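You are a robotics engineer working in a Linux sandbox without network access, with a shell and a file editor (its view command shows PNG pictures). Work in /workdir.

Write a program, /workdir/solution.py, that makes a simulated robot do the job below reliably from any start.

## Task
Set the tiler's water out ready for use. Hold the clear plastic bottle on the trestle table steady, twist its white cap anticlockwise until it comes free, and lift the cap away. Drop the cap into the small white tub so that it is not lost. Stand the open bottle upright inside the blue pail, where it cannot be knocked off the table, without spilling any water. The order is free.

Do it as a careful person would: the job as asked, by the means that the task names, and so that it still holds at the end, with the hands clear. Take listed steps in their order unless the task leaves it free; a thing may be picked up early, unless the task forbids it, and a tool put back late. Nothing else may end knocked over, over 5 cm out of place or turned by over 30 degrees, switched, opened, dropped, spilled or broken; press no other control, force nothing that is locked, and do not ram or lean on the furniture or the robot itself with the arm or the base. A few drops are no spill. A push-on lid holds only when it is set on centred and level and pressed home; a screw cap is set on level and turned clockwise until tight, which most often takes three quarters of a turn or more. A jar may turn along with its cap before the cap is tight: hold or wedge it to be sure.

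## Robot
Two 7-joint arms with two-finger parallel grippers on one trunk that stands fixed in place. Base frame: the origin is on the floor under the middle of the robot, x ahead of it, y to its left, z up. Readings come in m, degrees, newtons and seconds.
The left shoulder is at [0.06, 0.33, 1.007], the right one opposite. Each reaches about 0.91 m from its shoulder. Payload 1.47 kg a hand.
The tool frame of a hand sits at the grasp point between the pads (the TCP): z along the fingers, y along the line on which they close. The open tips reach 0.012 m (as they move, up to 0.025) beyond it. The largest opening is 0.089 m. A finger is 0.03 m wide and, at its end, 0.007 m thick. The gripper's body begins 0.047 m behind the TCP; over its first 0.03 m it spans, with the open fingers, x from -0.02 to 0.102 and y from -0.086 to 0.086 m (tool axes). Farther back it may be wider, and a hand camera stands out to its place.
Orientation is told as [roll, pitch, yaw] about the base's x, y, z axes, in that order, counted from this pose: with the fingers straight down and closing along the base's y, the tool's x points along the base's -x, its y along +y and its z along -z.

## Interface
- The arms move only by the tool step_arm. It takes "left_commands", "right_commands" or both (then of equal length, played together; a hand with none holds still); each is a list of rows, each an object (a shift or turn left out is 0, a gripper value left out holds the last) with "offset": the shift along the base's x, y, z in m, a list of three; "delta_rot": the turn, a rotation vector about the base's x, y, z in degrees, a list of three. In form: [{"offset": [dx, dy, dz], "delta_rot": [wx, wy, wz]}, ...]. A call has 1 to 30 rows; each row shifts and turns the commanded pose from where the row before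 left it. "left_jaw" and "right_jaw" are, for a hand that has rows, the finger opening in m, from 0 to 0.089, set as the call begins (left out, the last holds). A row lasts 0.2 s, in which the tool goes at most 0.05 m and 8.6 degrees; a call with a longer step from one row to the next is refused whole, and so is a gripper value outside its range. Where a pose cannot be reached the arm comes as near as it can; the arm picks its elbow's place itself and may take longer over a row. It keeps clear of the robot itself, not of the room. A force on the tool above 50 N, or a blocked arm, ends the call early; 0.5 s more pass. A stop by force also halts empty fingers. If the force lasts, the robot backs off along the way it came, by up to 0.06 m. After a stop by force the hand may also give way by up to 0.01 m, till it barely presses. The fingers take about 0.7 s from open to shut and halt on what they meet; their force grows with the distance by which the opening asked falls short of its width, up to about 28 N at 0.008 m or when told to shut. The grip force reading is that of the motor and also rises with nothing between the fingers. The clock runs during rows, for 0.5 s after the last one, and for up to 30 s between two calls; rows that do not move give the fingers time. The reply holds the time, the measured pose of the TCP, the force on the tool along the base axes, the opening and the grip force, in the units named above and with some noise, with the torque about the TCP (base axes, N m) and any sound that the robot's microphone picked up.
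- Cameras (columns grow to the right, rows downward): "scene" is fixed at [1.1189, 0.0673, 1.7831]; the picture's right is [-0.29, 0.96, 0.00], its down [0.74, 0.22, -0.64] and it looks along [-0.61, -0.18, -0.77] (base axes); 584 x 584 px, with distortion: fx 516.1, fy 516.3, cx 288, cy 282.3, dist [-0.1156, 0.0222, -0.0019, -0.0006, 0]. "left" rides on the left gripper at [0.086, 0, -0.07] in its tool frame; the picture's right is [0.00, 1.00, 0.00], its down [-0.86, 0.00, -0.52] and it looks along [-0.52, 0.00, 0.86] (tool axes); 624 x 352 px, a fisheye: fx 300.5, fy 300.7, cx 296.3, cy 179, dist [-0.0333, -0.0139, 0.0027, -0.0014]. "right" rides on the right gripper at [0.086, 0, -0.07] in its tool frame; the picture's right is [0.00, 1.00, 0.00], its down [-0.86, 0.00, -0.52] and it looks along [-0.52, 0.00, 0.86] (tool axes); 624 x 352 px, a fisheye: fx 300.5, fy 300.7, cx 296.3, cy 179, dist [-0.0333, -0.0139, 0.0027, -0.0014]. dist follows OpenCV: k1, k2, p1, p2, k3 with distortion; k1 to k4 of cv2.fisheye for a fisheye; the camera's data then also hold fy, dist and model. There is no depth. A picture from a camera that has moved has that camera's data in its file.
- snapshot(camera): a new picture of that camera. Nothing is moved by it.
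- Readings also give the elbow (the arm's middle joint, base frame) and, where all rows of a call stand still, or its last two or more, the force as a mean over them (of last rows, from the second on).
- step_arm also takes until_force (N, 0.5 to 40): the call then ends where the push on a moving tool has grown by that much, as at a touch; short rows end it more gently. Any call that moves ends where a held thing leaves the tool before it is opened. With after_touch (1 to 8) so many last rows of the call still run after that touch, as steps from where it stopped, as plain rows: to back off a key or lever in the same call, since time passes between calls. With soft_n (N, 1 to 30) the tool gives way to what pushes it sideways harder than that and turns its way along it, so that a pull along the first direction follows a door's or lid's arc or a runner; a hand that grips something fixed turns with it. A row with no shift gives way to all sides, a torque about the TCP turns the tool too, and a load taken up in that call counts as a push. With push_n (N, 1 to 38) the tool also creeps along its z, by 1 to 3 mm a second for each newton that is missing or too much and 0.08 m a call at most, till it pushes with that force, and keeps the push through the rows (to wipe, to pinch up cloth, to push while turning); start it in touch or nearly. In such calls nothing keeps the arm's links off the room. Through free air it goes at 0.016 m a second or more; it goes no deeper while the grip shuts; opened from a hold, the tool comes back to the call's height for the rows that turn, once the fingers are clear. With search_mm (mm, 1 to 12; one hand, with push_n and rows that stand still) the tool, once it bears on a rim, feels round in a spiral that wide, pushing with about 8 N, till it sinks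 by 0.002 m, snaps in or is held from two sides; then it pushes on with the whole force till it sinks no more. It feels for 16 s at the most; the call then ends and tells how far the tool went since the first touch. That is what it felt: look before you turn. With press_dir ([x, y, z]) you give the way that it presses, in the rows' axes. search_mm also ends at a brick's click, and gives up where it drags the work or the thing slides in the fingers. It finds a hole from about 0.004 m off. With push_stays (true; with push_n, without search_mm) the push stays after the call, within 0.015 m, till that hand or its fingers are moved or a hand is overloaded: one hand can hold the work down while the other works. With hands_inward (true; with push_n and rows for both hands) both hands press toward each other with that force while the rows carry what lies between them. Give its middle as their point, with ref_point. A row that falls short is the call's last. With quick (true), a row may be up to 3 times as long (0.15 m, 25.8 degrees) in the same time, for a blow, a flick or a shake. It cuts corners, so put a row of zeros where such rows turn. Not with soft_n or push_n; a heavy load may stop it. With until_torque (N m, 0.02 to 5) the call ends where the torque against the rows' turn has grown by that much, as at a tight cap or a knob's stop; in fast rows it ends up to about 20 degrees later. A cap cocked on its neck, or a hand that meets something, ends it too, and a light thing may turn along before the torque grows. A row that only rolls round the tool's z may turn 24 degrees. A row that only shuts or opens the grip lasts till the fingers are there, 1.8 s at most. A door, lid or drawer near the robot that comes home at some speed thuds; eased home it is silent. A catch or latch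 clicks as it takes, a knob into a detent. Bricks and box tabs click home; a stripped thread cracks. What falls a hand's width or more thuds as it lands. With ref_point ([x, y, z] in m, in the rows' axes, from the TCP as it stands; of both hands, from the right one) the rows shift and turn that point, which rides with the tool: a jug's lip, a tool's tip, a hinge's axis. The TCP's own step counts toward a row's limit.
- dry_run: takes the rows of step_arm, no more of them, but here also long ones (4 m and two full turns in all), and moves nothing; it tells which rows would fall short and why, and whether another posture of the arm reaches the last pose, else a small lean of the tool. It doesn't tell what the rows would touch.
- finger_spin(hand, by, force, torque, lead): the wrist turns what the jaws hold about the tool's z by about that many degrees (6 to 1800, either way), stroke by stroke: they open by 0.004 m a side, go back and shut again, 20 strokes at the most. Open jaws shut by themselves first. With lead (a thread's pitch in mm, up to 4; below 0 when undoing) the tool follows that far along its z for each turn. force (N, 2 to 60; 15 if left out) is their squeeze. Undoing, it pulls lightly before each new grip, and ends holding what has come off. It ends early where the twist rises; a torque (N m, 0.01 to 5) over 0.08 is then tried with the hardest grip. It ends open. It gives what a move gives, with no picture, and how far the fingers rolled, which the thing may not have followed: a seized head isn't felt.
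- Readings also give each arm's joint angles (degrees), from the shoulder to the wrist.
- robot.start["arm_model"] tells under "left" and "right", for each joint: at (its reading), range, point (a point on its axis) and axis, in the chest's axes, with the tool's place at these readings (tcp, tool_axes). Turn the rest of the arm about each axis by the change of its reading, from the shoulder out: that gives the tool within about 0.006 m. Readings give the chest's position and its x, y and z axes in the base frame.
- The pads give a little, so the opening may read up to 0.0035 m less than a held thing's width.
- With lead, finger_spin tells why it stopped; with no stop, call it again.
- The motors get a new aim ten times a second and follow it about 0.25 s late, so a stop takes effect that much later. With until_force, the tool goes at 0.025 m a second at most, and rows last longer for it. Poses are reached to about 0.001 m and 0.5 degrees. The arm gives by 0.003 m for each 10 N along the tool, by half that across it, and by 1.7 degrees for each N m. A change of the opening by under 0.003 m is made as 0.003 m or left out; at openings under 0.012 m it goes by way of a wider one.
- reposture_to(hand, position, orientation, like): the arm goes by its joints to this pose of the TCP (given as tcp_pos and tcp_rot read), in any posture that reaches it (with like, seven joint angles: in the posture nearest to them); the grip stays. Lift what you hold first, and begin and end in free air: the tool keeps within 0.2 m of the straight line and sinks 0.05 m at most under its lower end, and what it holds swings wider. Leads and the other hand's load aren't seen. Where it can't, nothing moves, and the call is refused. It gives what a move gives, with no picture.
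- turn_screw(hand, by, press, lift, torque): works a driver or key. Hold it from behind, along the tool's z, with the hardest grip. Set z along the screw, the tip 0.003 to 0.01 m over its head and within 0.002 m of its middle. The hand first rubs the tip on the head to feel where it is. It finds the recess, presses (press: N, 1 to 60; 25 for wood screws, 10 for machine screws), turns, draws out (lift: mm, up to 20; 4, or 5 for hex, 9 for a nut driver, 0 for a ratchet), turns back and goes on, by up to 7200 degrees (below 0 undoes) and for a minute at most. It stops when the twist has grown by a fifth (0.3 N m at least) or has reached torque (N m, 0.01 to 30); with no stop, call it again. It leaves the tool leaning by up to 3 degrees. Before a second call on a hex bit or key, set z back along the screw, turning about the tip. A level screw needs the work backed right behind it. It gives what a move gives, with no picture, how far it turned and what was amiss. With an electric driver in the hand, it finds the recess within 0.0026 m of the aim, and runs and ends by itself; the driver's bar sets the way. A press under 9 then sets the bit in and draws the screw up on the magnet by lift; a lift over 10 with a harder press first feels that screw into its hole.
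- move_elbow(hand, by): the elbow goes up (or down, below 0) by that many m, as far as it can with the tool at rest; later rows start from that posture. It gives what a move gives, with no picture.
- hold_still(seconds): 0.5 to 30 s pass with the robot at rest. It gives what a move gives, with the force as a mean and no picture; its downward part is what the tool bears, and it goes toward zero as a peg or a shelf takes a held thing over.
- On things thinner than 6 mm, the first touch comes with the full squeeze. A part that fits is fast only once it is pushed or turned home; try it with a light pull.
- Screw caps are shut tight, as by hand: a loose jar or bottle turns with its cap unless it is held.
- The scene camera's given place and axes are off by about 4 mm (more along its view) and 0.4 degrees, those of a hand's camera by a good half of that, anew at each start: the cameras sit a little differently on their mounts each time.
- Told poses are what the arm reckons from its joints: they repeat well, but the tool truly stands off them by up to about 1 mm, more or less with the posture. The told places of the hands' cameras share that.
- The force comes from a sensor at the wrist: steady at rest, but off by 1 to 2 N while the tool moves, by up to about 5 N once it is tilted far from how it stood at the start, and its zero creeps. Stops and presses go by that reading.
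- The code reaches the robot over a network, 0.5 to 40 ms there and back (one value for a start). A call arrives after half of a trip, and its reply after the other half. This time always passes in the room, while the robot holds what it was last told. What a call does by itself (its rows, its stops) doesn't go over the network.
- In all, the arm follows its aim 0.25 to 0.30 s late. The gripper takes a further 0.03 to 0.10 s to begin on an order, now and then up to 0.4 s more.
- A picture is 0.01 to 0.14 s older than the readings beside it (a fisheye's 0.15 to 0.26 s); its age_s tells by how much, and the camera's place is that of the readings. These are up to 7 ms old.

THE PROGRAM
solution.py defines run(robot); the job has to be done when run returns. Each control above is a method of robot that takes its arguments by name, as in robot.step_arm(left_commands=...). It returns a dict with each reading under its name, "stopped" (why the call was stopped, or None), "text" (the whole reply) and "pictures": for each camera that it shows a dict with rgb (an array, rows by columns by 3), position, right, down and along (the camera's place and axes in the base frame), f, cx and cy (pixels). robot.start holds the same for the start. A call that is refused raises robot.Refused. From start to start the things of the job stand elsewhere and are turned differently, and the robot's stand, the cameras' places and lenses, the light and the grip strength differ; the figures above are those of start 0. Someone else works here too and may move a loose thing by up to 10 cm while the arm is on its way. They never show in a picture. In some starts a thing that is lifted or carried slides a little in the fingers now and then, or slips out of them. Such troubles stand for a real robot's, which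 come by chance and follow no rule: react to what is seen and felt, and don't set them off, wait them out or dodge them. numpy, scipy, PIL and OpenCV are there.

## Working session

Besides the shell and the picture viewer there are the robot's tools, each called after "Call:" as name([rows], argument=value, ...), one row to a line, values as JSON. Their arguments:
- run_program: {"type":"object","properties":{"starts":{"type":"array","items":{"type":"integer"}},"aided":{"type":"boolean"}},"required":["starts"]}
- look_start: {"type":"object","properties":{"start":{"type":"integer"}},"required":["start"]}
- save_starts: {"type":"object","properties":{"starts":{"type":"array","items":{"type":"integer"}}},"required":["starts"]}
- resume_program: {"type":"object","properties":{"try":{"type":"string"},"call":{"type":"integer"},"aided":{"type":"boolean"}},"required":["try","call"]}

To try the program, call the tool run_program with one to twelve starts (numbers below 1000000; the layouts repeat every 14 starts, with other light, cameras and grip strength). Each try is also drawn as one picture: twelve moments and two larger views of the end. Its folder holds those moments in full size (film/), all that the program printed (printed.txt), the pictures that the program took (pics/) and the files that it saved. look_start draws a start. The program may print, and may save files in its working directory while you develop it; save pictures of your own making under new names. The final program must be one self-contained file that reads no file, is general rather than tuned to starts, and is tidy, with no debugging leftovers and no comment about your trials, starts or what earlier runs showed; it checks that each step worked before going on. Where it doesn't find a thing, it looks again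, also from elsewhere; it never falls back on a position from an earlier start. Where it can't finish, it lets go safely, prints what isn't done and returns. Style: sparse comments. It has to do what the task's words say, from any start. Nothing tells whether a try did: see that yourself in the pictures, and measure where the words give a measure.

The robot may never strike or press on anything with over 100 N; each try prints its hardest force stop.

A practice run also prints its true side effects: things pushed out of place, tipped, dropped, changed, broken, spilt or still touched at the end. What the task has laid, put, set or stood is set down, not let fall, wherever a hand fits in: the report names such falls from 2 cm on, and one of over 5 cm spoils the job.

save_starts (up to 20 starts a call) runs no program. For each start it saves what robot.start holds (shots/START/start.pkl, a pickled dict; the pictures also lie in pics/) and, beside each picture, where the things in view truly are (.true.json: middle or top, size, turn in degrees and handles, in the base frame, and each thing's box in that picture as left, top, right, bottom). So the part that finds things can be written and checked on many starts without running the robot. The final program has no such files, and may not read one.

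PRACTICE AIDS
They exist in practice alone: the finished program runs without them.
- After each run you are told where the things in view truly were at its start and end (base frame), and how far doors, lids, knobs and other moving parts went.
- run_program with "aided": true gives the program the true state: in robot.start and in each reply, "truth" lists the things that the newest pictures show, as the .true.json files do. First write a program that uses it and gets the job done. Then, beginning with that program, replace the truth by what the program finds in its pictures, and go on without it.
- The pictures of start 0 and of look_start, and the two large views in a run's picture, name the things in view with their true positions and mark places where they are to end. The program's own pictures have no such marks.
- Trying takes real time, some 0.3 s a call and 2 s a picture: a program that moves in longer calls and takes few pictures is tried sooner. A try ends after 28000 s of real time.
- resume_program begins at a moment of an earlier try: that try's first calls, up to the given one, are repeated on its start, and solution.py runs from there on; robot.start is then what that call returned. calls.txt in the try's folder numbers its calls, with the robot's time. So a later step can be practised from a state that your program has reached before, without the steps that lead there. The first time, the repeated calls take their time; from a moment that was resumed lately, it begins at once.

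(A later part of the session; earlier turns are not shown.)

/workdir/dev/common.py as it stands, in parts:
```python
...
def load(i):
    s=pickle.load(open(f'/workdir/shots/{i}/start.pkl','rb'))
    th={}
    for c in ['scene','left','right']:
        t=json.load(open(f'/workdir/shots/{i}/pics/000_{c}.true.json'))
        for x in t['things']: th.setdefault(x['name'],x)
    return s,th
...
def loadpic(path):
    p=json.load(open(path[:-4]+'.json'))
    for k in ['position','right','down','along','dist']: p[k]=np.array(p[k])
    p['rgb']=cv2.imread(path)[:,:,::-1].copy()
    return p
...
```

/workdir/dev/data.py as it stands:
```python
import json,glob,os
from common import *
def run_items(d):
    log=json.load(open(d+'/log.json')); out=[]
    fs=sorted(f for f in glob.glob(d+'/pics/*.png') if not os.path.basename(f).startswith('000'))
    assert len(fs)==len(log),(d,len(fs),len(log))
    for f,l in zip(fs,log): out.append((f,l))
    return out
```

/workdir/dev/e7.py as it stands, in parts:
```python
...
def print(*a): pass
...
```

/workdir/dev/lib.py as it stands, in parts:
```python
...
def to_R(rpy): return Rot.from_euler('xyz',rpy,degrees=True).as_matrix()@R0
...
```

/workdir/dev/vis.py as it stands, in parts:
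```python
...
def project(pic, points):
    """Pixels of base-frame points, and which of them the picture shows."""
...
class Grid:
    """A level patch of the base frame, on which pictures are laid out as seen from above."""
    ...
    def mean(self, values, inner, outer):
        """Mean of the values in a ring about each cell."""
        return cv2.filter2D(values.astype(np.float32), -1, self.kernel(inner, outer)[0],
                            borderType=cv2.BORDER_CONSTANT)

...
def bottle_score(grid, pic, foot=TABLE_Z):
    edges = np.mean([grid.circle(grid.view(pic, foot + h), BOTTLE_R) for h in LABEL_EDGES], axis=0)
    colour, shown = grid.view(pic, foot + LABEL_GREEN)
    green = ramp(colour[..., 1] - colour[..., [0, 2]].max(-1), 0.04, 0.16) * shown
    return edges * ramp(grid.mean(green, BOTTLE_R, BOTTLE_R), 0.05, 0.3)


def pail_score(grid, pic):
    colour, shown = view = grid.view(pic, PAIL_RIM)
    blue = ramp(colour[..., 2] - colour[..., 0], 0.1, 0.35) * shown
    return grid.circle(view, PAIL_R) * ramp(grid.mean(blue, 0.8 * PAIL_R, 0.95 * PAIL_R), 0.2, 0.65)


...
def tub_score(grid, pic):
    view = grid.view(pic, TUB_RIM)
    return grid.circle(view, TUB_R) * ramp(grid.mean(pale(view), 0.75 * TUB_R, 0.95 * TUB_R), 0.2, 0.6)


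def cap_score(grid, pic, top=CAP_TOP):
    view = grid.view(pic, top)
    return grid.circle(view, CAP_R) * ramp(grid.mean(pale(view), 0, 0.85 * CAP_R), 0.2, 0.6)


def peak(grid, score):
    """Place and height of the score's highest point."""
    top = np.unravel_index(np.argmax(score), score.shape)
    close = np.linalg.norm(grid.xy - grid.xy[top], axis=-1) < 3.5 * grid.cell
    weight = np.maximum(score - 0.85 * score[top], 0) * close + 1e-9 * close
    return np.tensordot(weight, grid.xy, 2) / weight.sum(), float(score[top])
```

View /tmp/m.png

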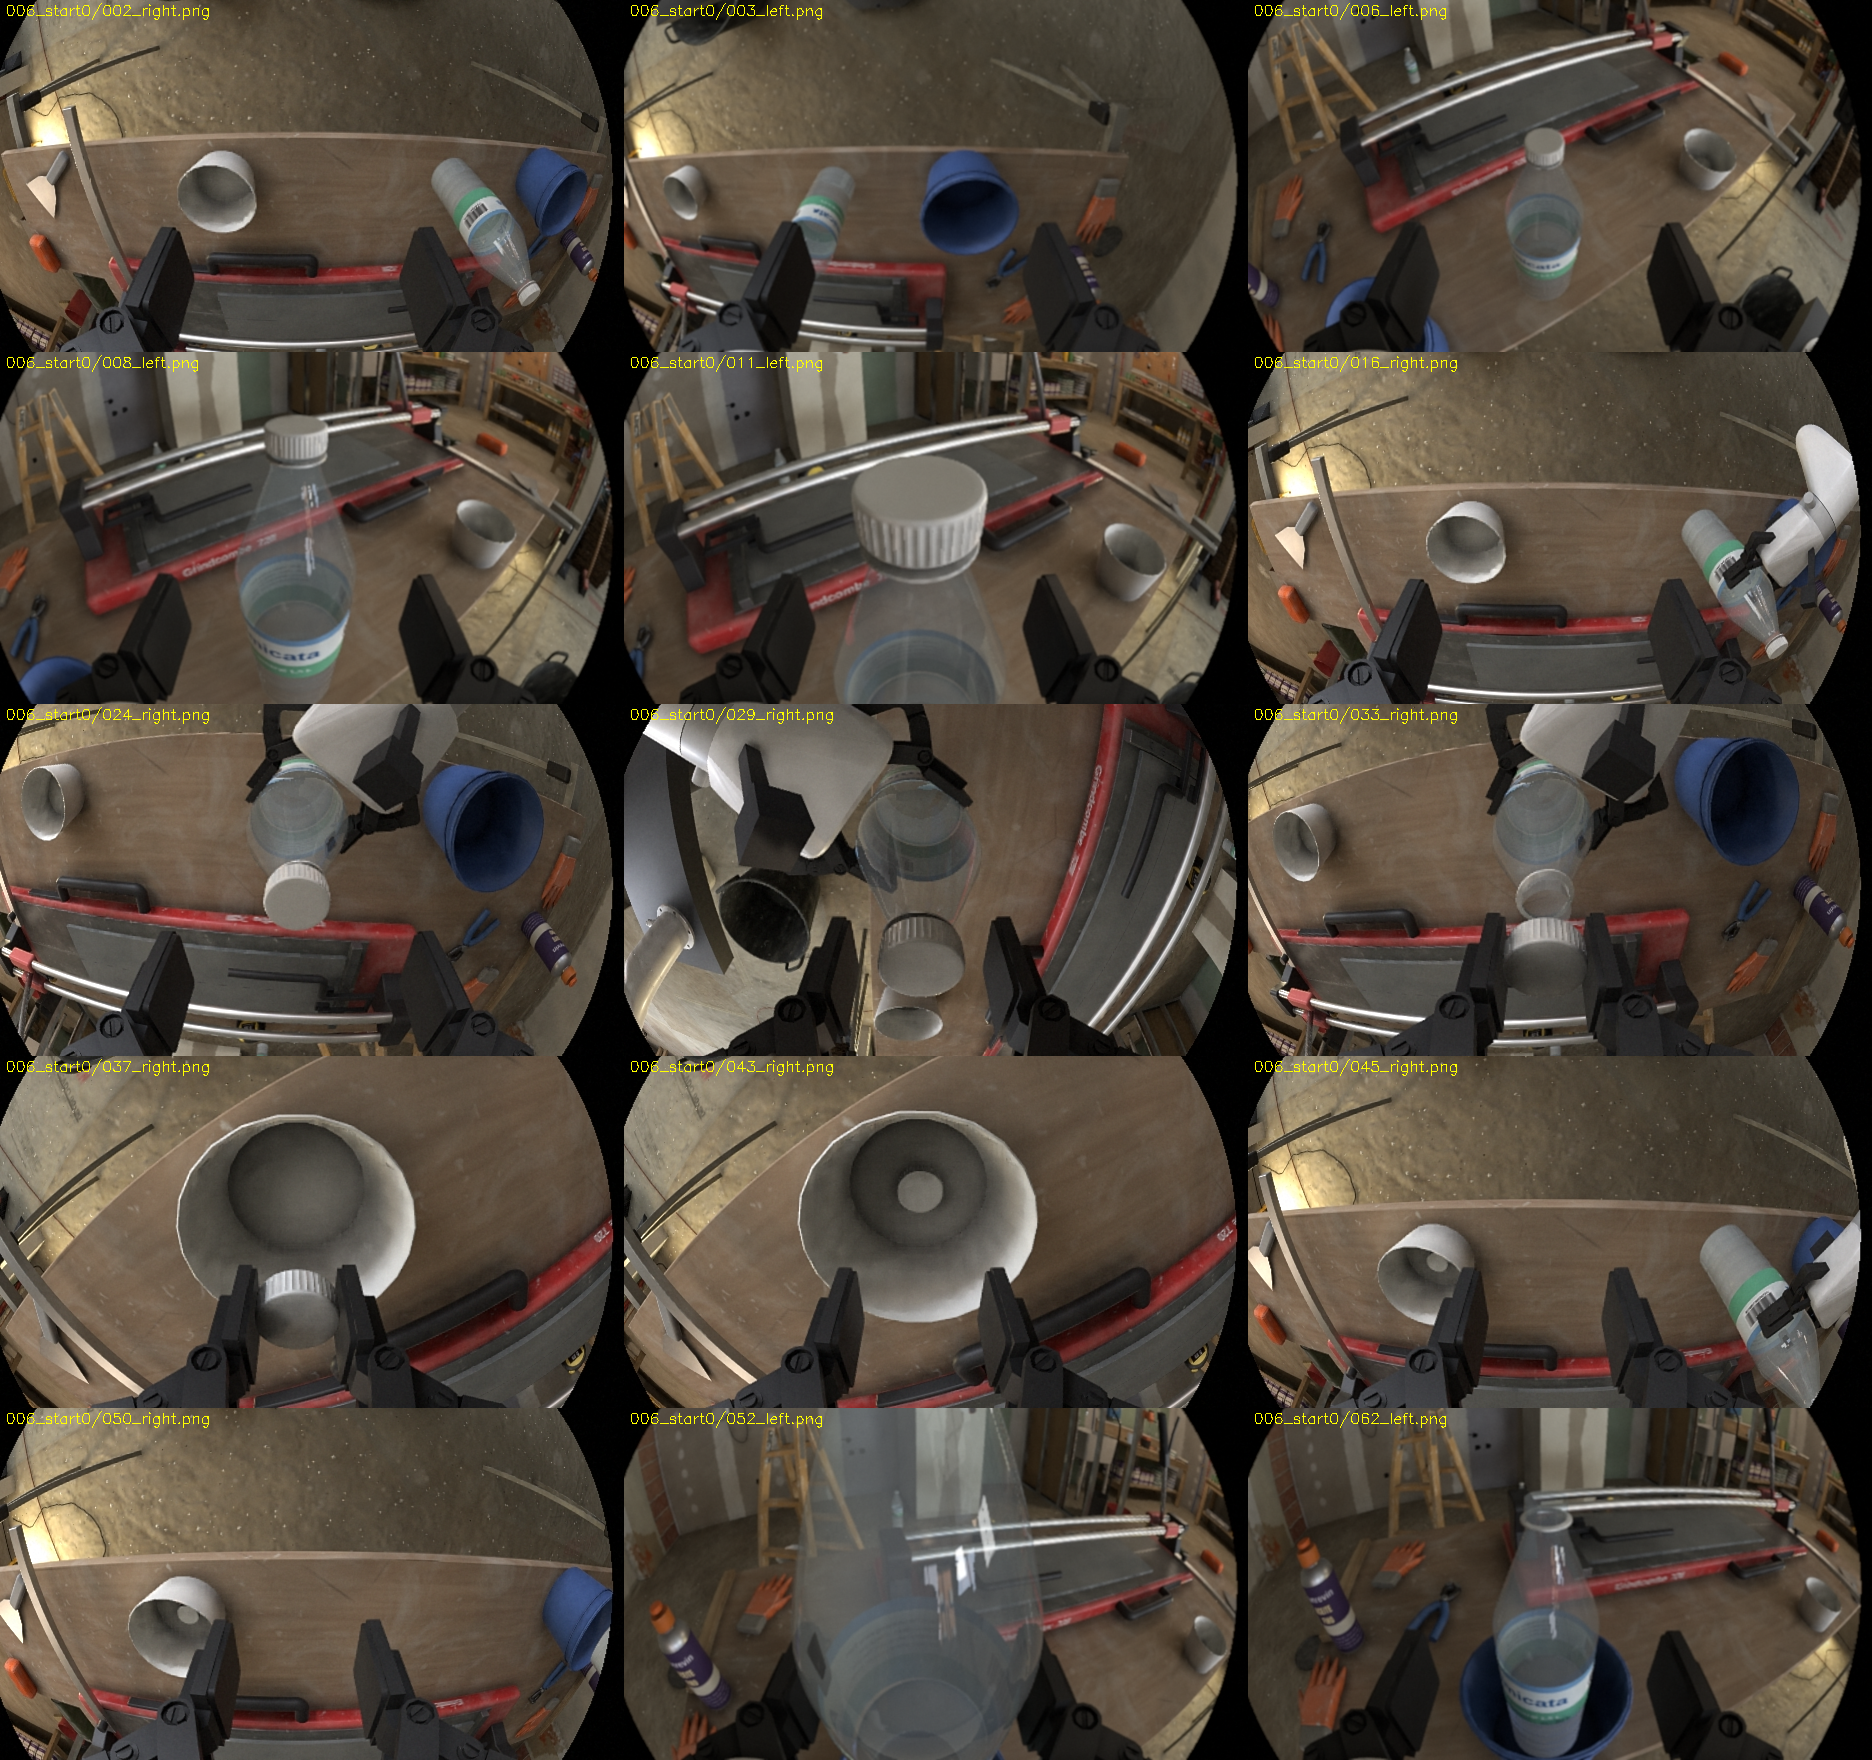

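View /workdir/runs/006_start0/film.png

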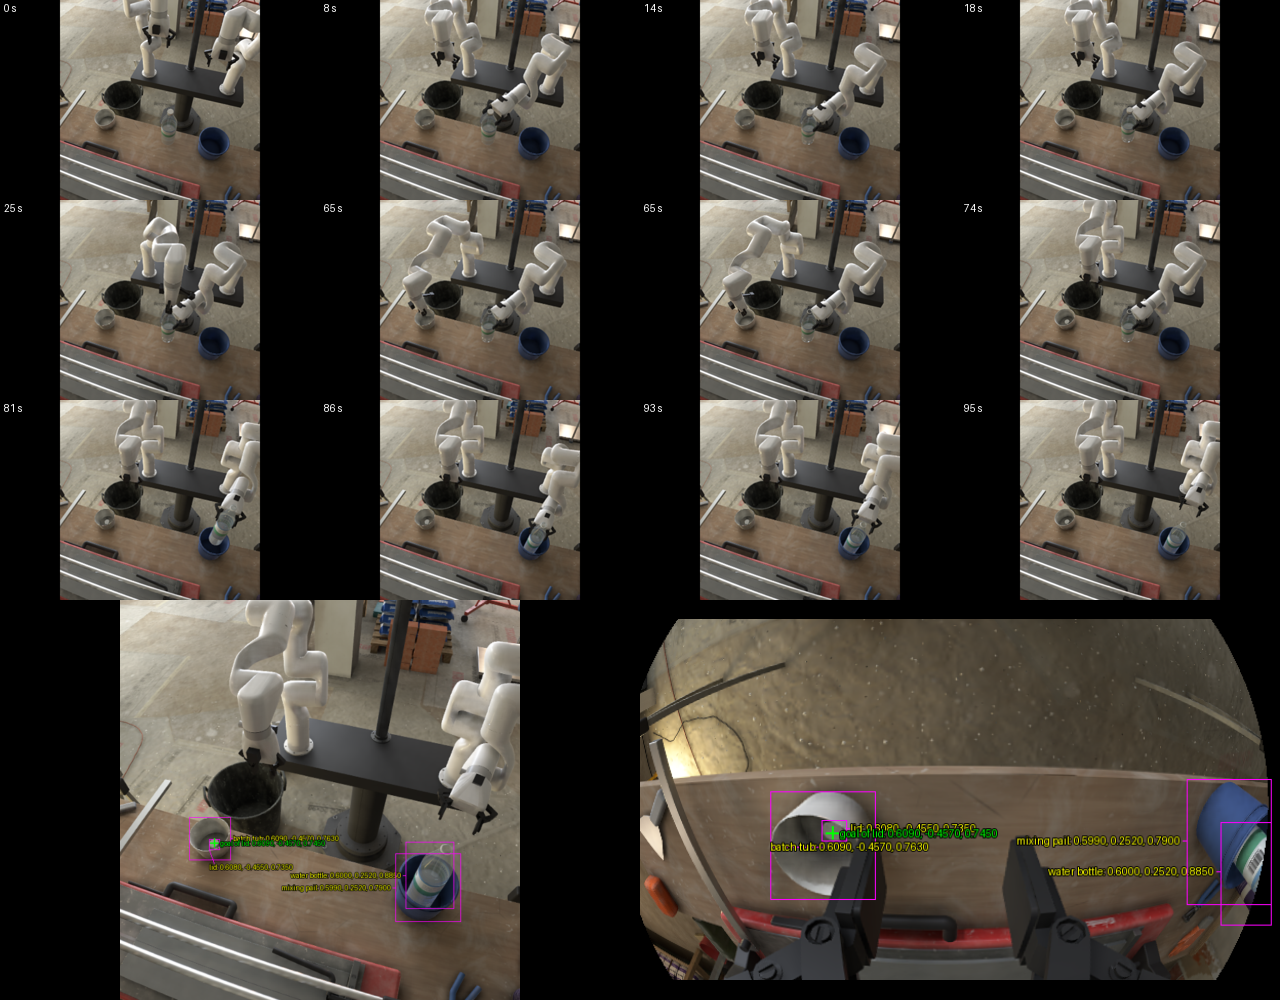

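```bash
cd /workdir/dev; cat > t2.py <<'E'
from data import *; from vis import *
np.set_printoptions(precision=1,suppress=True,linewidth=200)
for st in [0,1,2,3,4,5]:
    d=f'/workdir/runs/006_start{st}'
    try: items=run_items(d)
    except Exception as e: print(st,e); continue
    print('start',st)
    for f,l in items:
        p=loadpic(f); T={k:np.array(v['centre']) for k,v in l['truth'].items()}
        o=f"  {l['tag']:10s} {l['cam']:5s}"
        def ev(name,fn,c,cell,half=0.12):
            g=Grid(c[:2],half,cell); sc=fn(g); far=np.linalg.norm(g.xy-c[:2],axis=-1)>0.02
            q,v=peak(g,np.where(far,0,sc)); return f" | {name} {v:.2f}/{sc[far].max():.2f} {(q-c[:2])*1000}"
        if l['cam']=='scene': continue
        if l['tag'] in('far','near','astride','survey','pl_gripped','pl_end'):
            o+=ev('bot',lambda g:bottle_score(g,p),T['water bottle'],0.0015)
        if l['tag'] in('far','near','astride','cap0','cap1','cap2','survey','pl_gripped'):
            o+=ev('cap',lambda g:cap_score(g,p),T['lid'],0.0007,0.1)
        if l['tag'] in('dropped','away','tub'):
            o+=ev('cap',lambda g:cap_score(g,p,0.741),T['lid'] if l['tag']!='tub' else T['batch tub'],0.001,0.06)
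        if l['tag'] in('far','near','astride','cap0','survey','tub','dropped','off','pl_gripped'):
            o+=ev('tub',lambda g:tub_score(g,p),T['batch tub'],0.002)
        if l['tag'] in('cap0','survey','off','pl_over','pl_end','away'):
            o+=ev('pail',lambda g:pail_score(g,p),T['mixing pail'],0.002)
        print(o)
E
python3 t2.py
```

```text
start 0
  survey     right | bot 0.51/0.11 [ 0.1 -4.2] | cap 0.62/0.58 [ 0.8 -2.3] | tub 0.88/0.47 [ 0.9 -2.8] | pail 0.82/0.36 [ 2.4 -3.7]
  survey     left  | bot 0.40/0.05 [-4.1  1.6] | cap 0.00/0.33 [-99.2 -99.2] | tub 0.68/0.31 [-2.2  8.4] | pail 0.90/0.63 [-0.5  2.2]
  far        left  | bot 0.51/0.02 [1.3 0.1] | cap 0.70/0.34 [ 3.6 -1.8] | tub 0.63/0.24 [3.  0.8]
  near       left  | bot 0.56/0.02 [ 2.9 -2.9] | cap 0.62/0.38 [ 7.4 -6. ] | tub 0.70/0.27 [ 4.4 -7.9]
  astride    left  | bot 0.00/0.00 [-118.2 -118.2] | cap 0.72/0.40 [ 4.6 -2.7] | tub 0.74/0.25 [ 2.6 -0.3]
  pl_gripped right | bot 0.35/0.11 [3.  1.1] | cap 0.63/0.57 [3.4 1.2] | tub 0.86/0.49 [ 0.2 -1.6]
  cap0       right | cap 0.70/0.43 [ 1.8 -0.6] | tub 0.74/0.28 [ 0.4 -3.2] | pail 0.87/0.54 [3.  0.4]
  cap1       right | cap 0.76/0.43 [ 0.6 -1.1]
  cap2       right | cap 0.61/0.72 [ 1.1 -2.3]
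  off        right | tub 0.72/0.30 [ 0.1 -2.1] | pail 0.89/0.51 [ 1.2 -0.4]
  tub        right | cap 0.11/0.22 [-13. -15.] | tub 0.54/0.21 [2.2 0.2]
  dropped    right | cap 0.95/0.27 [-1.2 -1.3] | tub 0.73/0.36 [ 0.4 -0.4]
  away       right | cap 0.79/0.33 [ 2.2 -2.5] | pail 0.00/-0.00 [-117.5 -117.5]
  pl_over    right | pail 0.13/0.08 [ 5.7 -1. ]
  pl_over    left  | pail 0.00/0.00 [-117.5 -117.5]
  pl_end     left  | bot 0.22/0.00 [ 3.6 -2.2] | pail 0.55/0.21 [2.5 1.1]
  pl_end     right | bot 0.05/0.04 [ 0.2 -5.1] | pail 0.09/0.09 [  0.8 -14.3]
start 1
  survey     right | bot 0.52/0.23 [ 2.3 -3.9] | cap 0.54/0.49 [ 2.  -2.2] | tub 0.86/0.43 [ 3.7 -3.1] | pail 0.67/0.30 [ 1.7 -2.9]
  survey     left  | bot 0.51/0.05 [ 0.  -1.3] | cap 0.65/0.39 [ 1.5 -1.3] | tub 0.62/0.36 [3.9 0. ] | pail 0.90/0.45 [ 1.9 -0.9]
  far        left  | bot 0.58/0.03 [1.3 0.9] | cap 0.77/0.46 [1.7 0.4] | tub 0.83/0.31 [4.1 3.7]
  near       left  | bot 0.63/0.03 [ 1.7 -1.5] | cap 0.49/0.43 [-0.6 -0. ] | tub 0.66/0.19 [ 5.2 -0.8]
  astride    left  | bot 0.00/0.00 [-118.2 -118.2] | cap 0.72/0.36 [-0.7 -0.4] | tub 0.59/0.27 [2.7 1.8]
  pl_gripped right | bot 0.28/0.13 [ 0.4 -2.3] | cap 0.52/0.49 [ 2.3 -1.3] | tub 0.84/0.41 [ 2. -2.]
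  cap0       right | cap 0.76/0.71 [ 1.9 -0.8] | tub 0.87/0.40 [4.  0.2] | pail 0.83/0.47 [ 2.6 -1.5]
  cap1       right | cap 0.77/0.45 [-1.8  0.4]
  cap2       right | cap 0.54/0.45 [-0.5 -0.4]
  off        right | tub 0.87/0.39 [3.4 0.2] | pail 0.84/0.48 [ 2.  -2.3]
  tub        right | cap 0.09/0.23 [10.5 13.8] | tub 0.54/0.22 [ 2.5 -1.3]
  dropped    right | cap 0.95/0.28 [ 3.1 -1.6] | tub 0.73/0.26 [ 3.  -0.7]
  away       right | cap 0.38/0.31 [1.2 7.2] | pail 0.00/-0.00 [-117.5 -117.5]
  pl_over    right | pail 0.12/0.10 [ -0.3 -17.2]
  pl_over    left  | pail 0.00/0.00 [-117.5 -117.5]
  pl_end     left  | bot 0.54/0.01 [ 3.1 -2.2] | pail 0.59/0.27 [3.  0.1]
  pl_end     right | bot 0.04/0.04 [ -4.9 -15.2] | pail 0.10/0.09 [ -0.8 -17.2]
start 2
  survey     right | bot 0.43/0.23 [-3.1 -3. ] | cap 0.40/0.40 [-3.7 -2.7] | tub 0.87/0.42 [-0.6 -0.9] | pail 0.53/0.26 [-5.  -1.2]
  survey     left  | bot 0.44/0.03 [ 0.1 -1.1] | cap 0.58/0.38 [-0.1 -0. ] | tub 0.75/0.40 [4.9 1.3] | pail 0.90/0.45 [ 2.7 -2. ]
  far        left  | bot 0.56/0.02 [-0.2  1.2] | cap 0.74/0.42 [-2.   2.1] | tub 0.64/0.33 [2.8 8.1]
  near       left  | bot 0.53/0.02 [ 0.7 -1.1] | cap 0.29/0.36 [ 15.4 -12.3] | tub 0.63/0.33 [4.  4.6]
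  astride    left  | bot 0.00/0.00 [-118.2 -118.2] | cap 0.44/0.35 [-5.6  0.5] | tub 0.42/0.26 [4.1 5.8]
  pl_gripped right | bot 0.32/0.14 [-3.6 -0.6] | cap 0.41/0.40 [-2.6 -1.5] | tub 0.89/0.45 [-2.4 -0.8]
  cap0       right | cap 0.80/0.44 [ 5.3 -0.4] | tub 0.53/0.27 [ 5.9 -0.3] | pail 0.00/0.00 [-117.5 -117.5]
  cap1       right | cap 0.86/0.41 [ 1.6 -0.1]
  cap2       right | cap 0.57/0.44 [0.7 0.9]
  off        right | tub 0.38/0.21 [0.8 0.4] | pail 0.00/0.00 [-117.5 -117.5]
  tub        right | cap 0.09/0.26 [17.2  0.9] | tub 0.64/0.26 [0.  0.7]
  dropped    right | cap 0.95/0.27 [-1.9  1.8] | tub 0.78/0.31 [-2.6  0.9]
  away       right | cap 0.94/0.28 [1.3 4.7] | pail 0.00/0.00 [-117.5 -117.5]
  pl_over    right | pail 0.00/0.00 [-117.5 -117.5]
  pl_over    left  | pail 0.09/0.03 [ 1.8 -5.8]
  pl_over    right | pail 0.00/0.00 [-117.5 -117.5]
  pl_over    left  | pail 0.07/0.03 [-0.6 -2.8]
  pl_over    right | pail 0.00/0.00 [-117.5 -117.5]
  pl_over    left  | pail 0.08/0.03 [ 0.6 -4.3]
  pl_end     left  | bot 0.32/0.03 [1.4 1.2] | pail 0.63/0.23 [-0.1 -1.6]
  pl_end     right | bot 0.00/0.00 [-118.2 -118.2] | pail 0.00/0.00 [-117.5 -117.5]
start 3
  survey     right | bot 0.45/0.11 [-0.   0.8] | cap 0.61/0.52 [4.9 7. ] | tub 0.88/0.48 [ 1.4 -1.2] | pail 0.53/0.21 [2.8 4.5]
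  survey     left  | bot 0.49/0.05 [-2.6  0.3] | cap 0.00/0.31 [-99.2 -99.2] | tub 0.73/0.27 [0.2 4.3] | pail 0.74/0.42 [-0.7  0.7]
  far        left  | bot 0.55/0.02 [0.2 0.8] | cap 0.76/0.38 [0.4 0.2] | tub 0.75/0.28 [2.8 3.1]
  near       left  | bot 0.57/0.03 [-1.5  0.5] | cap 0.51/0.39 [-2.8  2.2] | tub 0.74/0.27 [1.2 4. ]
  astride    left  | bot 0.00/0.00 [-118.2 -118.2] | cap 0.76/0.36 [ 1.  -1.5] | tub 0.73/0.29 [ 3.  -0.2]
  pl_gripped right | bot 0.29/0.10 [4.  3.5] | cap 0.61/0.53 [4.8 7.6] | tub 0.88/0.44 [ 0.2 -0.6]
  cap0       right | cap 0.75/0.41 [-0.9 -0.5] | tub 0.82/0.31 [ 0.1 -0.4] | pail 0.79/0.50 [-1.2  4.6]
  cap1       right | cap 0.85/0.40 [-0.2 -0.8]
  cap2       right | cap 0.67/0.52 [-0.1 -0.6]
  off        right | tub 0.80/0.30 [-0.3 -0.7] | pail 0.59/0.46 [-0.3  1.3]
  tub        right | cap 0.09/0.25 [-9.2  3.7] | tub 0.53/0.24 [-1.4  2.5]
  dropped    right | cap 0.96/0.27 [-2.4  0.5] | tub 0.73/0.30 [-0.7  1.9]
  away       right | cap 0.69/0.38 [-2.1 -1.6] | pail 0.00/0.00 [-117.5 -117.5]
  pl_over    right | pail 0.00/-0.00 [-117.5 -117.5]
  pl_over    left  | pail 0.00/-0.00 [-117.5 -117.5]
  pl_end     left  | bot 0.43/0.01 [ 2.3 -1.7] | pail 0.57/0.18 [ 0.9 -0.3]
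  pl_end     right | bot 0.00/0.00 [-118.2 -118.2] | pail 0.00/0.00 [-117.5 -117.5]
start 4
  survey     right | bot 0.47/0.28 [-2.9 -5.3] | cap 0.48/0.42 [-1.4 -3.4] | tub 0.89/0.36 [-0.6 -4.4] | pail 0.72/0.35 [-2.4 -5.9]
  survey     left  | bot 0.43/0.09 [ 3.8 -3.9] | cap 0.36/0.35 [ 6.4 -4.5] | tub 0.62/0.34 [ 7.5 -4.9] | pail 0.87/0.39 [5.3 0.6]
  far        left  | bot 0.53/0.06 [-4.6  2.8] | cap 0.75/0.36 [-3.2  1.9] | tub 0.80/0.34 [-1.2  4.3]
  near       left  | bot 0.58/0.05 [-3.9  1.8] | cap 0.60/0.43 [-3.4  1.8] | tub 0.69/0.26 [0.8 1.7]
  astride    left  | bot 0.05/0.00 [-4.7  3.7] | cap 0.76/0.47 [-5.1  2.6] | tub 0.57/0.28 [-2.1  3.7]
  pl_gripped right | bot 0.30/0.20 [-4.6 -8.6] | cap 0.50/0.42 [-1.5 -4. ] | tub 0.90/0.38 [-2.5 -3.7]
  cap0       right | cap 0.77/0.40 [-1.4 -4.3] | tub 0.32/0.43 [-1.1 -3. ] | pail 0.00/0.00 [-117.5 -117.5]
  cap1       right | cap 0.83/0.73 [-3.9 -0.9]
  cap2       right | cap 0.63/0.84 [-3.8 -0.8]
  off        right | tub 0.42/0.28 [-1.7 -2.2] | pail 0.00/0.00 [-117.5 -117.5]
  tub        right | cap 0.21/0.44 [-0.9 -4.2] | tub 0.13/0.25 [ -5. -18.]
  dropped    right | cap 0.19/0.26 [-5.4 -3.4] | tub 0.51/0.26 [-3.9 -1.4]
  away       right | cap 0.12/0.21 [-9.9 11.4] | pail 0.00/0.00 [-117.5 -117.5]
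  pl_over    right | pail 0.00/0.00 [-117.5 -117.5]
  pl_over    left  | pail 0.00/0.00 [-117.5 -117.5]
  pl_end     left  | bot 0.00/-0.00 [9.  4.5] | pail 0.00/0.00 [-117.5 -117.5]
  pl_end     right | bot 0.00/-0.00 [-118.2 -118.2] | pail 0.00/0.00 [-117.5 -117.5]
start 5
  survey     right | bot 0.46/0.27 [-3.7 -5.3] | cap 0.53/0.46 [-4.1 -4.9] | tub 0.89/0.46 [-0.2 -1.9] | pail 0.77/0.36 [-2.3 -5. ]
  survey     left  | bot 0.44/0.05 [-1.8 -3.2] | cap 0.00/0.36 [-99.2 -99.2] | tub 0.72/0.31 [ 1.7 -4.1] | pail 0.91/0.53 [-0.  -1.2]
  far        left  | bot 0.51/0.02 [0.8 1.6] | cap 0.75/0.35 [ 2.  -0.1] | tub 0.77/0.23 [3.7 2.7]
  near       left  | bot 0.56/0.02 [0.5 1.2] | cap 0.74/0.40 [ 4.6 -1.4] | tub 0.70/0.27 [3.6 0.1]
  astride    left  | bot 0.01/0.00 [1.5 1.3] | cap 0.58/0.44 [ 1.5 -0.9] | tub 0.64/0.30 [ 1.5 -1.1]
  pl_gripped right | bot 0.28/0.15 [-8.2 -4.3] | cap 0.51/0.45 [1.6 5.5] | tub 0.90/0.44 [-0.3  2.8]
  cap0       right | cap 0.78/0.64 [4.8 4.9] | tub 0.84/0.44 [6.1 7.2] | pail 0.86/0.38 [4.9 8.8]
  cap1       right | cap 0.82/0.43 [-0.2  0.5]
  cap2       right | cap 0.57/0.46 [1.  0.7]
  off        right | tub 0.85/0.42 [1.7 3.5] | pail 0.88/0.41 [-0.8  3.6]
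  tub        right | cap 0.09/0.25 [-0.4  8.6] | tub 0.54/0.21 [1.9 2.7]
  dropped    right | cap 0.95/0.30 [-0.3  1.4] | tub 0.75/0.25 [0.5 2.7]
  away       right | cap 0.82/0.32 [-7.6  2.4] | pail 0.00/-0.00 [-117.5 -117.5]
  pl_over    right | pail 0.29/0.18 [3.3 3. ]
  pl_over    left  | pail 0.00/0.00 [-117.5 -117.5]
  pl_end     left  | bot 0.46/0.01 [1.5 0.4] | pail 0.52/0.22 [0.2 2.7]
  pl_end     right | bot 0.18/0.14 [-2.9 -3.1] | pail 0.14/0.12 [ -1.8 -10.2]
```

```bash
cd /workdir; grep -rho "stop=[a-z].*" runs/*/printed.txt | sed 's/row [0-9]*/row N/' | sort | uniq -c; cd dev; cat > t3.py <<'E'
from data import *; from vis import project as pr
from lib import to_R
np.set_printoptions(precision=4,suppress=True,linewidth=200)
ims=[]
for i in range(14):
    s,th=load(i)
    for h in ['left','right']:
        p=s['pictures'][h]; R=to_R(s[h+'_tcp_rot']); P=np.array(s[h+'_tcp_pos'])
        if h=='left': print(i,P,s['right_tcp_pos'],s[h+'_tcp_rot'],R.T@(p['position']-P),R.T@p['along'],p['f'],p['cx'],p['cy'],s['pictures']['scene']['position'])
        if i<6:
            row=[]
            for y in(-0.0444,0.0444):
                x,z=np.meshgrid(np.arange(-0.03,0.03,0.0003),np.arange(0.03,-0.03,-0.0003))
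                u,v,ok=pr(p,np.dstack([x,0*x+y,z])@R.T+P)
                im=cv2.remap(p['rgb'],u.astype('f'),v.astype('f'),cv2.INTER_CUBIC)
                im=(255*(im/255.)**0.5).astype(np.uint8)
                cv2.rectangle(im,(50,60),(150,199),(255,255,0),1)
                row.append(im)
            ims.append(np.hstack(row))
cv2.imwrite('/tmp/f.png',np.vstack([np.hstack(ims[k:k+4]) for k in range(0,12,4)])[:,:,::-1])
E
python3 t3.py
```

```text
      8 stop=it has come off its thread and is still held
      1 stop=stopped in row N (left hand): the arm was blocked (hand on the other arm); the commanded pose is now the measured one
      1 stop=stopped in row N (left hand): the arm was blocked; the commanded pose is now the measured one
     16 stop=stopped in row N (left hand): the force on the tool changed by as much as was asked; the commanded pose now lies on the row's line, as far along as the tool got
      1 stop=stopped in row N (left hand): the force on the tool passed its limit at 64 N (the readings are from after the stop); the commanded pose is now the measured one
      1 stop=stopped in row N (left hand): the force on the tool passed its limit at 65 N (the readings are from after the stop); the commanded pose is now the measured one
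      1 stop=stopped in row N (left hand): the held thing left the tool; the commanded pose is now the measured one
      1 stop=stopped in row N (right hand): the force on the tool changed by as much as was asked (hand on the other arm); the commanded pose now lies on the row's line, as far along as the tool got
      1 stop=stopped in row N (right hand): the force on the tool passed its limit at 106 N (the readings are from after the stop); the commanded pose is now the measured one
      1 stop=stopped in row N (right hand): the force on the tool passed its limit at 50 N (the readings are from after the stop); the commanded pose is now the measured one
      1 stop=stopped in row N (right hand): the force on the tool passed its limit at 54 N (the readings are from after the stop); the commanded pose is now the measured one
      1 stop=stopped in row N (right hand): the force on the tool passed its limit at 76 N (the readings are from after the stop) (hand on the other arm); the commanded pose is now the measured one
      1 stop=the grip shut on nothing
0 [0.355  0.1651 1.1891] [0.3594, -0.1567, 1.2623] [0.0, 0.0, 0.0] [ 0.0858 -0.0006 -0.0695] [-0.5173  0.0017  0.8558] 300.5 296.3 179.0 [1.1189 0.0673 1.7831]
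1 [0.3503 0.1752 1.2029] [0.3163, -0.051, 1.2744] [0.0, 0.0, -0.1] [ 0.0856 -0.0002 -0.0696] [-0.5188  0.0012  0.8549] 300.5 296.3 179.0 [ 0.3765 -0.452   1.7161]
2 [0.3457 0.1841 1.2522] [0.3123, -0.0718, 1.2705] [0.0, 0.0, 0.0] [ 0.0853 -0.0006 -0.0698] [-0.5162 -0.0009  0.8565] 300.5 296.3 179.0 [ 0.3269 -0.5725  1.6185]
3 [0.367  0.1378 1.2333] [0.3572, -0.1614, 1.2278] [0.1, -0.1, 0.0] [ 0.0864 -0.0002 -0.0699] [-0.5163  0.0007  0.8564] 300.5 296.3 179.0 [ 1.0488 -0.5817  1.6703]
4 [0.364  0.1453 1.2293] [0.3556, -0.1646, 1.2376] [0.0, 0.0, 0.0] [ 0.0864 -0.0005 -0.0701] [-0.5181  0.0006  0.8554] 300.5 296.3 179.0 [0.7467 0.5541 1.7234]
5 [0.349  0.1782 1.2663] [0.3585, -0.1568, 1.2326] [0.0, 0.0, 0.0] [ 0.0863  0.0002 -0.0701] [-0.5167  0.0002  0.8562] 300.5 296.3 179.0 [ 1.0846 -0.4679  1.6025]
6 [0.3649 0.1418 1.1934] [0.3594, -0.1561, 1.1824] [0.0, 0.0, -0.1] [ 0.0862  0.     -0.0697] [-0.5171 -0.0011  0.856 ] 300.5 296.3 179.0 [ 1.0714 -0.4426  1.7173]
7 [0.3869 0.0601 1.1805] [0.3209, -0.2252, 1.1999] [0.0, 0.0, -0.1] [ 0.0851 -0.0002 -0.0699] [-0.5158  0.0004  0.8567] 300.5 296.3 179.0 [0.5498 0.3081 1.704 ]
8 [0.3726 0.1221 1.2347] [0.3553, -0.1645, 1.2183] [0.3, -0.3, -0.2] [ 0.086   0.0007 -0.0699] [-0.516  -0.0003  0.8566] 300.5 296.3 179.0 [ 1.1808 -0.0045  1.6904]
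9 [0.3758 0.1078 1.2335] [0.3219, -0.2228, 1.2657] [0.1, 0.2, 0.1] [ 0.0863 -0.0006 -0.0693] [-0.5177 -0.0014  0.8556] 300.5 296.3 179.0 [ 0.984  -0.7331  2.0087]
10 [0.372  0.122  1.1704] [0.3624, -0.1482, 1.2479] [0.0, 0.0, -0.1] [ 0.0851 -0.0001 -0.0697] [-0.5166  0.0008  0.8563] 300.5 296.3 179.0 [0.717  0.4513 1.7286]
11 [0.3098 0.0822 1.2515] [0.3452, -0.1847, 1.2722] [0.0, 0.0, 0.0] [ 0.0858 -0.0008 -0.0699] [-0.5173 -0.0003  0.8558] 300.5 296.3 179.0 [0.9751 0.3731 1.6713]
12 [0.3393 0.1955 1.2013] [0.3751, -0.1123, 1.1821] [0.0, 0.0, 0.0] [ 0.0851  0.0001 -0.0699] [-0.5175  0.0004  0.8557] 300.5 296.3 179.0 [0.7666 0.4497 1.7374]
13 [0.3836 0.078  1.2222] [0.3217, -0.224, 1.225] [0.0, 0.0, 0.0] [ 0.0861  0.     -0.07  ] [-0.5164 -0.0001  0.8564] 300.5 296.3 179.0 [ 0.6153 -0.725   1.6565]
```

View /tmp/f.png

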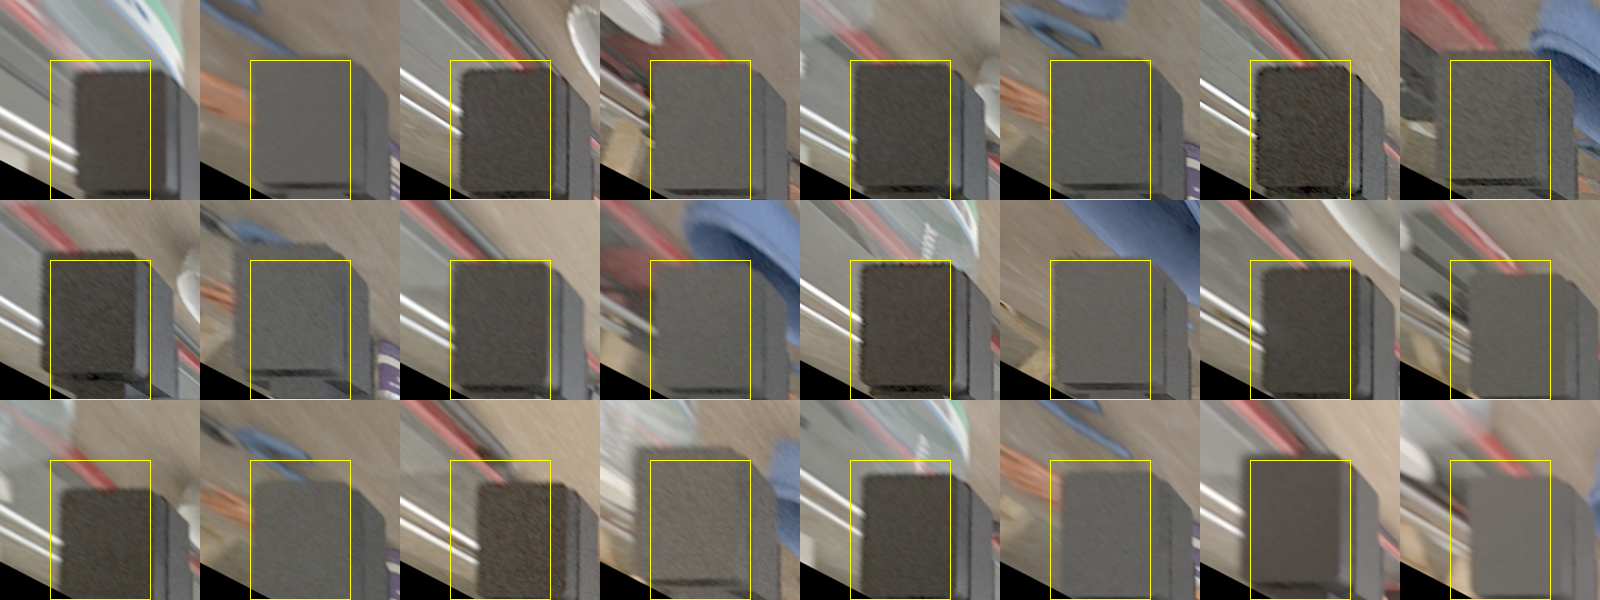

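```bash
cd /workdir/dev; cat > cal.py <<'E'
import cv2, numpy as np
from vis import project
def finger_outline(width):
    """Pairs of tool-frame points just inside and just outside the open fingers' outline."""
    t = np.linspace(0, 1, 12)[:, None]
    pairs = []
    for y in (-1, 1):
        inner, outer = y * width / 2, y * (width / 2 + THICK)
        for a, b, out in (([-0.012, inner, TIP], [0.012, inner, TIP], [0, 0, 0.001]),
                          ([-0.015, inner, -0.018], [-0.015, inner, 0.009], [-0.0015, 0, 0]),
                          ([0.015, outer, -0.012], [0.015, outer, 0.009], [0, y * 0.0007, 0])):
            line = (1 - t) * a + t * b
            pairs.append([line - out, line + out])
    return np.concatenate(pairs, axis=1)
THICK=0.007; TIP=0.012
def calibrate(views, width):
    outline = finger_outline(width)
    shift = np.zeros(3)
    for step, n in ((0.001, 9), (0.0003, 4)):
        shifts = shift + step * np.mgrid[-n:n + 1, -n:n + 1, -n:n + 1].reshape(3, -1).T
        score = 0
        for pic, P, R in views:
            grey = np.log(cv2.GaussianBlur(pic["rgb"].astype(np.float32).max(-1), (0, 0), 0.8) + 12)
            inside, outside = (cv2.remap(grey, *(c.astype(np.float32) for c in project(pic, (side - shifts[:, None]) @ R.T + P)[:2]), cv2.INTER_LINEAR) for side in outline)
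            score = score + np.tanh(2*(outside - inside)).mean(1)
        shift = shifts[np.argmax(score)]
    return shift, score.max()/len(views)
def toolpose(p):
    a=np.radians(31.1)
    M=np.array([[0,1,0],[-np.cos(a),0,-np.sin(a)],[-np.sin(a),0,np.cos(a)]]).T
    R=np.c_[p['right'],p['down'],p['along']]@M.T
    return p['position']-R@[0.086,0,-0.07],R
E
cat > t4.py <<'E'
from data import *; from vis import *; from cal import *
import time
np.set_printoptions(precision=1,suppress=True,linewidth=200)
for st in [0,1,2,3,4,5]:
    d=f'/workdir/runs/006_start{st}'
    items=run_items(d); print('start',st); C={}
    for cam in['left','right']:
        o=cam
        for f,l in items:
            if l['cam']==cam and l['tag'] in('survey','far','near','cap0','cap1','pl_end') and not(cam=='right' and l['tag']=='pl_end'):
                p=loadpic(f); t=time.time(); s,v=calibrate([(p,*toolpose(p))],0.0888); o+=f" {l['tag']} {s*1000} {v:.2f}"
                C.setdefault(cam,[]).append(s)
        print(o,time.time()-t)
    for f,l in items:
        if l['cam']=='scene' or l['tag'] not in('survey','far','near','astride','cap0','cap1','cap2','dropped'): continue
        p=loadpic(f); T={k:np.array(v['centre']) for k,v in l['truth'].items()}
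        p['position']=p['position']+toolpose(p)[1]@np.median(C[l['cam']],0)
        o=f"  {l['tag']:10s} {l['cam']:5s}"
        def ev(name,fn,c,cell,half=0.12):
            g=Grid(c[:2],half,cell); sc=fn(g); far=np.linalg.norm(g.xy-c[:2],axis=-1)>0.02
            q,v=peak(g,np.where(far,0,sc)); return f" | {name} {v:.2f}/{sc[far].max():.2f} {(q-c[:2])*1000}"
        if l['tag'] in('far','near','survey'):
            o+=ev('bot',lambda g:bottle_score(g,p),T['water bottle'],0.0015)
        if l['tag'] in('far','near','astride','cap0','cap1','cap2'):
            o+=ev('cap',lambda g:cap_score(g,p),T['lid'],0.0007,0.1)
        if l['tag'] in('survey','dropped'):
            o+=ev('tub',lambda g:tub_score(g,p),T['batch tub'],0.002)
        if l['tag'] in('cap0','survey'):
            o+=ev('pail',lambda g:pail_score(g,p),T['mixing pail'],0.002)
        print(o)
E
python3 t4.py
```

```text
start 0
left survey [-4.3  1.   1.3] 0.65 far [-4.3  0.7  1.3] 0.81 near [-4.3  0.7  1.3] 0.80 pl_end [-4.3  0.7  1.3] 0.80 0.0950777530670166
right survey [-2.3  0.   1.7] 0.68 cap0 [-2.6 -0.3  1.6] 0.56 cap1 [-2.4 -0.3  1.7] 0.67 0.08861184120178223
  survey     right | bot 0.51/0.12 [ 1.2 -6. ] | tub 0.88/0.47 [ 2.1 -2.5] | pail 0.82/0.38 [ 3.3 -6.8]
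  survey     left  | bot 0.40/0.05 [-0.8  2.9] | tub 0.68/0.40 [ 1.1 10.8] | pail 0.90/0.52 [2.6 2.5]
  far        left  | bot 0.49/0.02 [-0.9  0.8] | cap 0.68/0.36 [-1.2  0.2]
  near       left  | bot 0.55/0.02 [ 0.6 -2.1] | cap 0.54/0.36 [-2.9 -0.2]
  astride    left  | cap 0.55/0.36 [-0.1  0.6]
  cap0       right | cap 0.69/0.42 [ 3.  -0.8] | pail 0.89/0.54 [ 5.  -1.2]
  cap1       right | cap 0.77/0.45 [ 0.1 -2.2]
  cap2       right | cap 0.61/0.74 [ 0.5 -2.7]
  dropped    right | tub 0.71/0.35 [ 1.2 -1.6]
start 1
left survey [-1.6  0.3  0.3] 0.65 far [-1.3  0.   0.3] 0.78 near [-1.7  0.   0.3] 0.75 pl_end [-1.6  0.   0.6] 0.80 0.08998775482177734
right survey [-0.3  1.  -0.7] 0.69 cap0 [-0.3  1.  -0.7] 0.61 cap1 [ 0.   1.  -0.7] 0.73 0.10156059265136719
  survey     right | bot 0.53/0.15 [ 3.2 -2.1] | tub 0.87/0.43 [ 4.4 -1.9] | pail 0.67/0.31 [ 2.4 -0.5]
  survey     left  | bot 0.51/0.06 [ 1.4 -1.3] | tub 0.61/0.36 [5.3 0.4] | pail 0.90/0.41 [ 3.2 -1. ]
  far        left  | bot 0.59/0.03 [0.2 1.4] | cap 0.76/0.44 [-0.1  1.2]
  near       left  | bot 0.61/0.03 [ 0.6 -1.1] | cap 0.43/0.40 [-4.2  2.1]
  astride    left  | cap 0.58/0.37 [-2.9  0.9]
  cap0       right | cap 0.77/0.70 [2.6 0.2] | pail 0.82/0.48 [3.  0.2]
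  cap1       right | cap 0.79/0.44 [-0.8 -0.3]
  cap2       right | cap 0.55/0.45 [ 0.6 -1.6]
  dropped    right | tub 0.73/0.25 [ 5.  -0.1]
start 2
left survey [ 2.7  0.  -4. ] 0.64 far [ 2.3  0.  -2.7] 0.53 near [ 2.7 -0.3 -3.7] 0.64 pl_end [ 2.3  0.  -2.7] 0.50 0.09490489959716797
right survey [-2.3 -0.7  1. ] 0.68 cap0 [-2.  -0.7  1. ] 0.72 cap1 [-1.7 -0.7  1. ] 0.86 0.08837199211120605
  survey     right | bot 0.43/0.24 [-2.  -4.9] | tub 0.87/0.42 [ 0.8 -2.1] | pail 0.53/0.24 [-3.8 -3.7]
  survey     left  | bot 0.44/0.03 [ 0.2 -1.8] | tub 0.75/0.40 [ 4.8 -1. ] | pail 0.90/0.47 [ 3.  -1.6]
  far        left  | bot 0.58/0.02 [-0.7  1.5] | cap 0.78/0.41 [-0.7  1.7]
  near       left  | bot 0.59/0.03 [-0.5 -0.7] | cap 0.35/0.37 [-2.9  1. ]
  astride    left  | cap 0.68/0.39 [-2.6  0.5]
  cap0       right | cap 0.81/0.42 [ 6.3 -1.5] | pail 0.00/0.00 [-117.5 -117.5]
  cap1       right | cap 0.85/0.41 [ 0.4 -1.2]
  cap2       right | cap 0.52/0.45 [-0.3  0.3]
  dropped    right | tub 0.78/0.32 [-2.4 -0.6]
start 3
left survey [-2.3  0.3  0. ] 0.66 far [-2.   0.3  0. ] 0.85 near [-2.3  0.3  0.3] 0.75 pl_end [-2.   0.3 -0.3] 0.79 0.09294414520263672
right survey [-4.3 -1.   3.3] 0.77 cap0 [-4.3 -1.   3.3] 0.60 cap1 [-4.  -1.   3.3] 0.81 0.08800125122070312
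  survey     right | bot 0.46/0.12 [ 1.4 -3.1] | tub 0.88/0.46 [ 3.4 -2. ] | pail 0.54/0.20 [ 4.  -2.8]
  survey     left  | bot 0.49/0.05 [-0.5  0.6] | tub 0.73/0.27 [2.3 4.5] | pail 0.74/0.42 [1.4 1. ]
  far        left  | bot 0.56/0.03 [-1.5  1.6] | cap 0.75/0.39 [-2.2  1.5]
  near       left  | bot 0.54/0.03 [-3.3  1.1] | cap 0.32/0.38 [-9.7  4.7]
  astride    left  | cap 0.61/0.37 [-2.1  0.7]
  cap0       right | cap 0.73/0.44 [ 1.1 -1.4] | pail 0.82/0.49 [ 1.7 -0.6]
  cap1       right | cap 0.87/0.45 [-1.  -2.9]
  cap2       right | cap 0.57/0.48 [-1.4 -1.1]
  dropped    right | tub 0.67/0.30 [-0.4 -0.7]
start 4
left survey [-2.   0.   7.3] 0.66 far [-2.   0.   7.3] 0.60 near [-1.7  0.   7. ] 0.74 pl_end [-1.4 -0.3  7.3] 0.66 0.09110283851623535
right survey [-1.7  2.3  1.7] 0.72 cap0 [-1.7  2.3  1.4] 0.73 cap1 [-1.3  2.3  1.7] 0.86 0.0911567211151123
  survey     right | bot 0.47/0.28 [-3.  -4.7] | tub 0.89/0.36 [-0.5 -2.5] | pail 0.72/0.36 [-2.5 -6.2]
  survey     left  | bot 0.45/0.06 [-1.  -1.6] | tub 0.62/0.35 [3.6 1.3] | pail 0.90/0.46 [ 0.8 -0.2]
  far        left  | bot 0.52/0.04 [-1.3  0.8] | cap 0.73/0.38 [-1.6  0.9]
  near       left  | bot 0.56/0.04 [ 0.4 -0.7] | cap 0.52/0.43 [-3.3  2.3]
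  astride    left  | cap 0.59/0.39 [-1.9  1.4]
  cap0       right | cap 0.75/0.41 [ 0.1 -2.4] | pail 0.00/0.00 [-117.5 -117.5]
  cap1       right | cap 0.84/0.74 [-2.  -2.4]
  cap2       right | cap 0.59/0.79 [-1.4 -1.6]
  dropped    right | tub 0.50/0.26 [-3.2 -0.1]
start 5
left survey [-3.6  0.3  3.7] 0.65 far [-3.6  0.3  3.7] 0.66 near [-3.3  0.3  3.7] 0.78 pl_end [-3.3  0.3  3.7] 0.82 0.08785653114318848
right survey [-1.3 -1.7  1.3] 0.69 cap0 [-1.7 -1.7  1.7] 0.59 cap1 [-1.3 -1.7  1.6] 0.77 0.09813809394836426
  survey     right | bot 0.46/0.29 [-3.9 -8.5] | tub 0.90/0.46 [-0.  -3.8] | pail 0.76/0.49 [-2.4 -9.2]
  survey     left  | bot 0.45/0.05 [-1.6 -1.5] | tub 0.72/0.30 [ 2.8 -0.6] | pail 0.91/0.49 [ 0.7 -1. ]
  far        left  | bot 0.52/0.02 [0.3 1.3] | cap 0.75/0.36 [-0.2  0.8]
  near       left  | bot 0.56/0.02 [0.6 0.6] | cap 0.71/0.44 [-2.2  2.4]
  astride    left  | cap 0.58/0.42 [-2.   0.6]
  cap0       right | cap 0.78/0.64 [5. 3.] | pail 0.88/0.38 [5.7 5.7]
  cap1       right | cap 0.83/0.45 [-1.9  0.3]
  cap2       right | cap 0.54/0.48 [-0.8  1.2]
  dropped    right | tub 0.72/0.26 [-0.6  0.7]
```

```bash
cd /workdir/dev; cat > t5.py <<'E'
from data import *; from vis import *; import cal; from cal import *
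np.set_printoptions(precision=2,suppress=True,linewidth=200)
P=[load(i)[0]['pictures'][h] for i in range(40) for h in('left','right')]
for w,th in((0.0888,0.007),(0.0905,0.007),(0.0905,0.006),(0.0905,0.008)):
    cal.THICK=th
    r=[calibrate([(p,*toolpose(p))],w) for p in P]
    S=np.array([a for a,b in r])*1000; V=np.array([b for a,b in r])
    print(w,th,S.mean(0),S.std(0),np.abs(S).max(0),V.mean(),V.min())
E
python3 t5.py
```

```text
0.0888 0.007 [-2.24  0.15  1.53] [1.64 1.6  2.37] [6.3 4.3 7.3] 0.6282576 0.473819
0.0905 0.007 [-0.84  0.14 -0.11] [1.75 1.64 2.41] [5.  4.3 5.7] 0.6096346 0.4598112
0.0905 0.006 [-1.5   0.08 -0.  ] [1.93 1.69 2.45] [8.7 4.3 5.7] 0.55193424 0.42411935
0.0905 0.008 [ 0.06  0.17 -0.09] [1.67 1.64 2.4 ] [5.  4.3 5.7] 0.62153053 0.44600052
```

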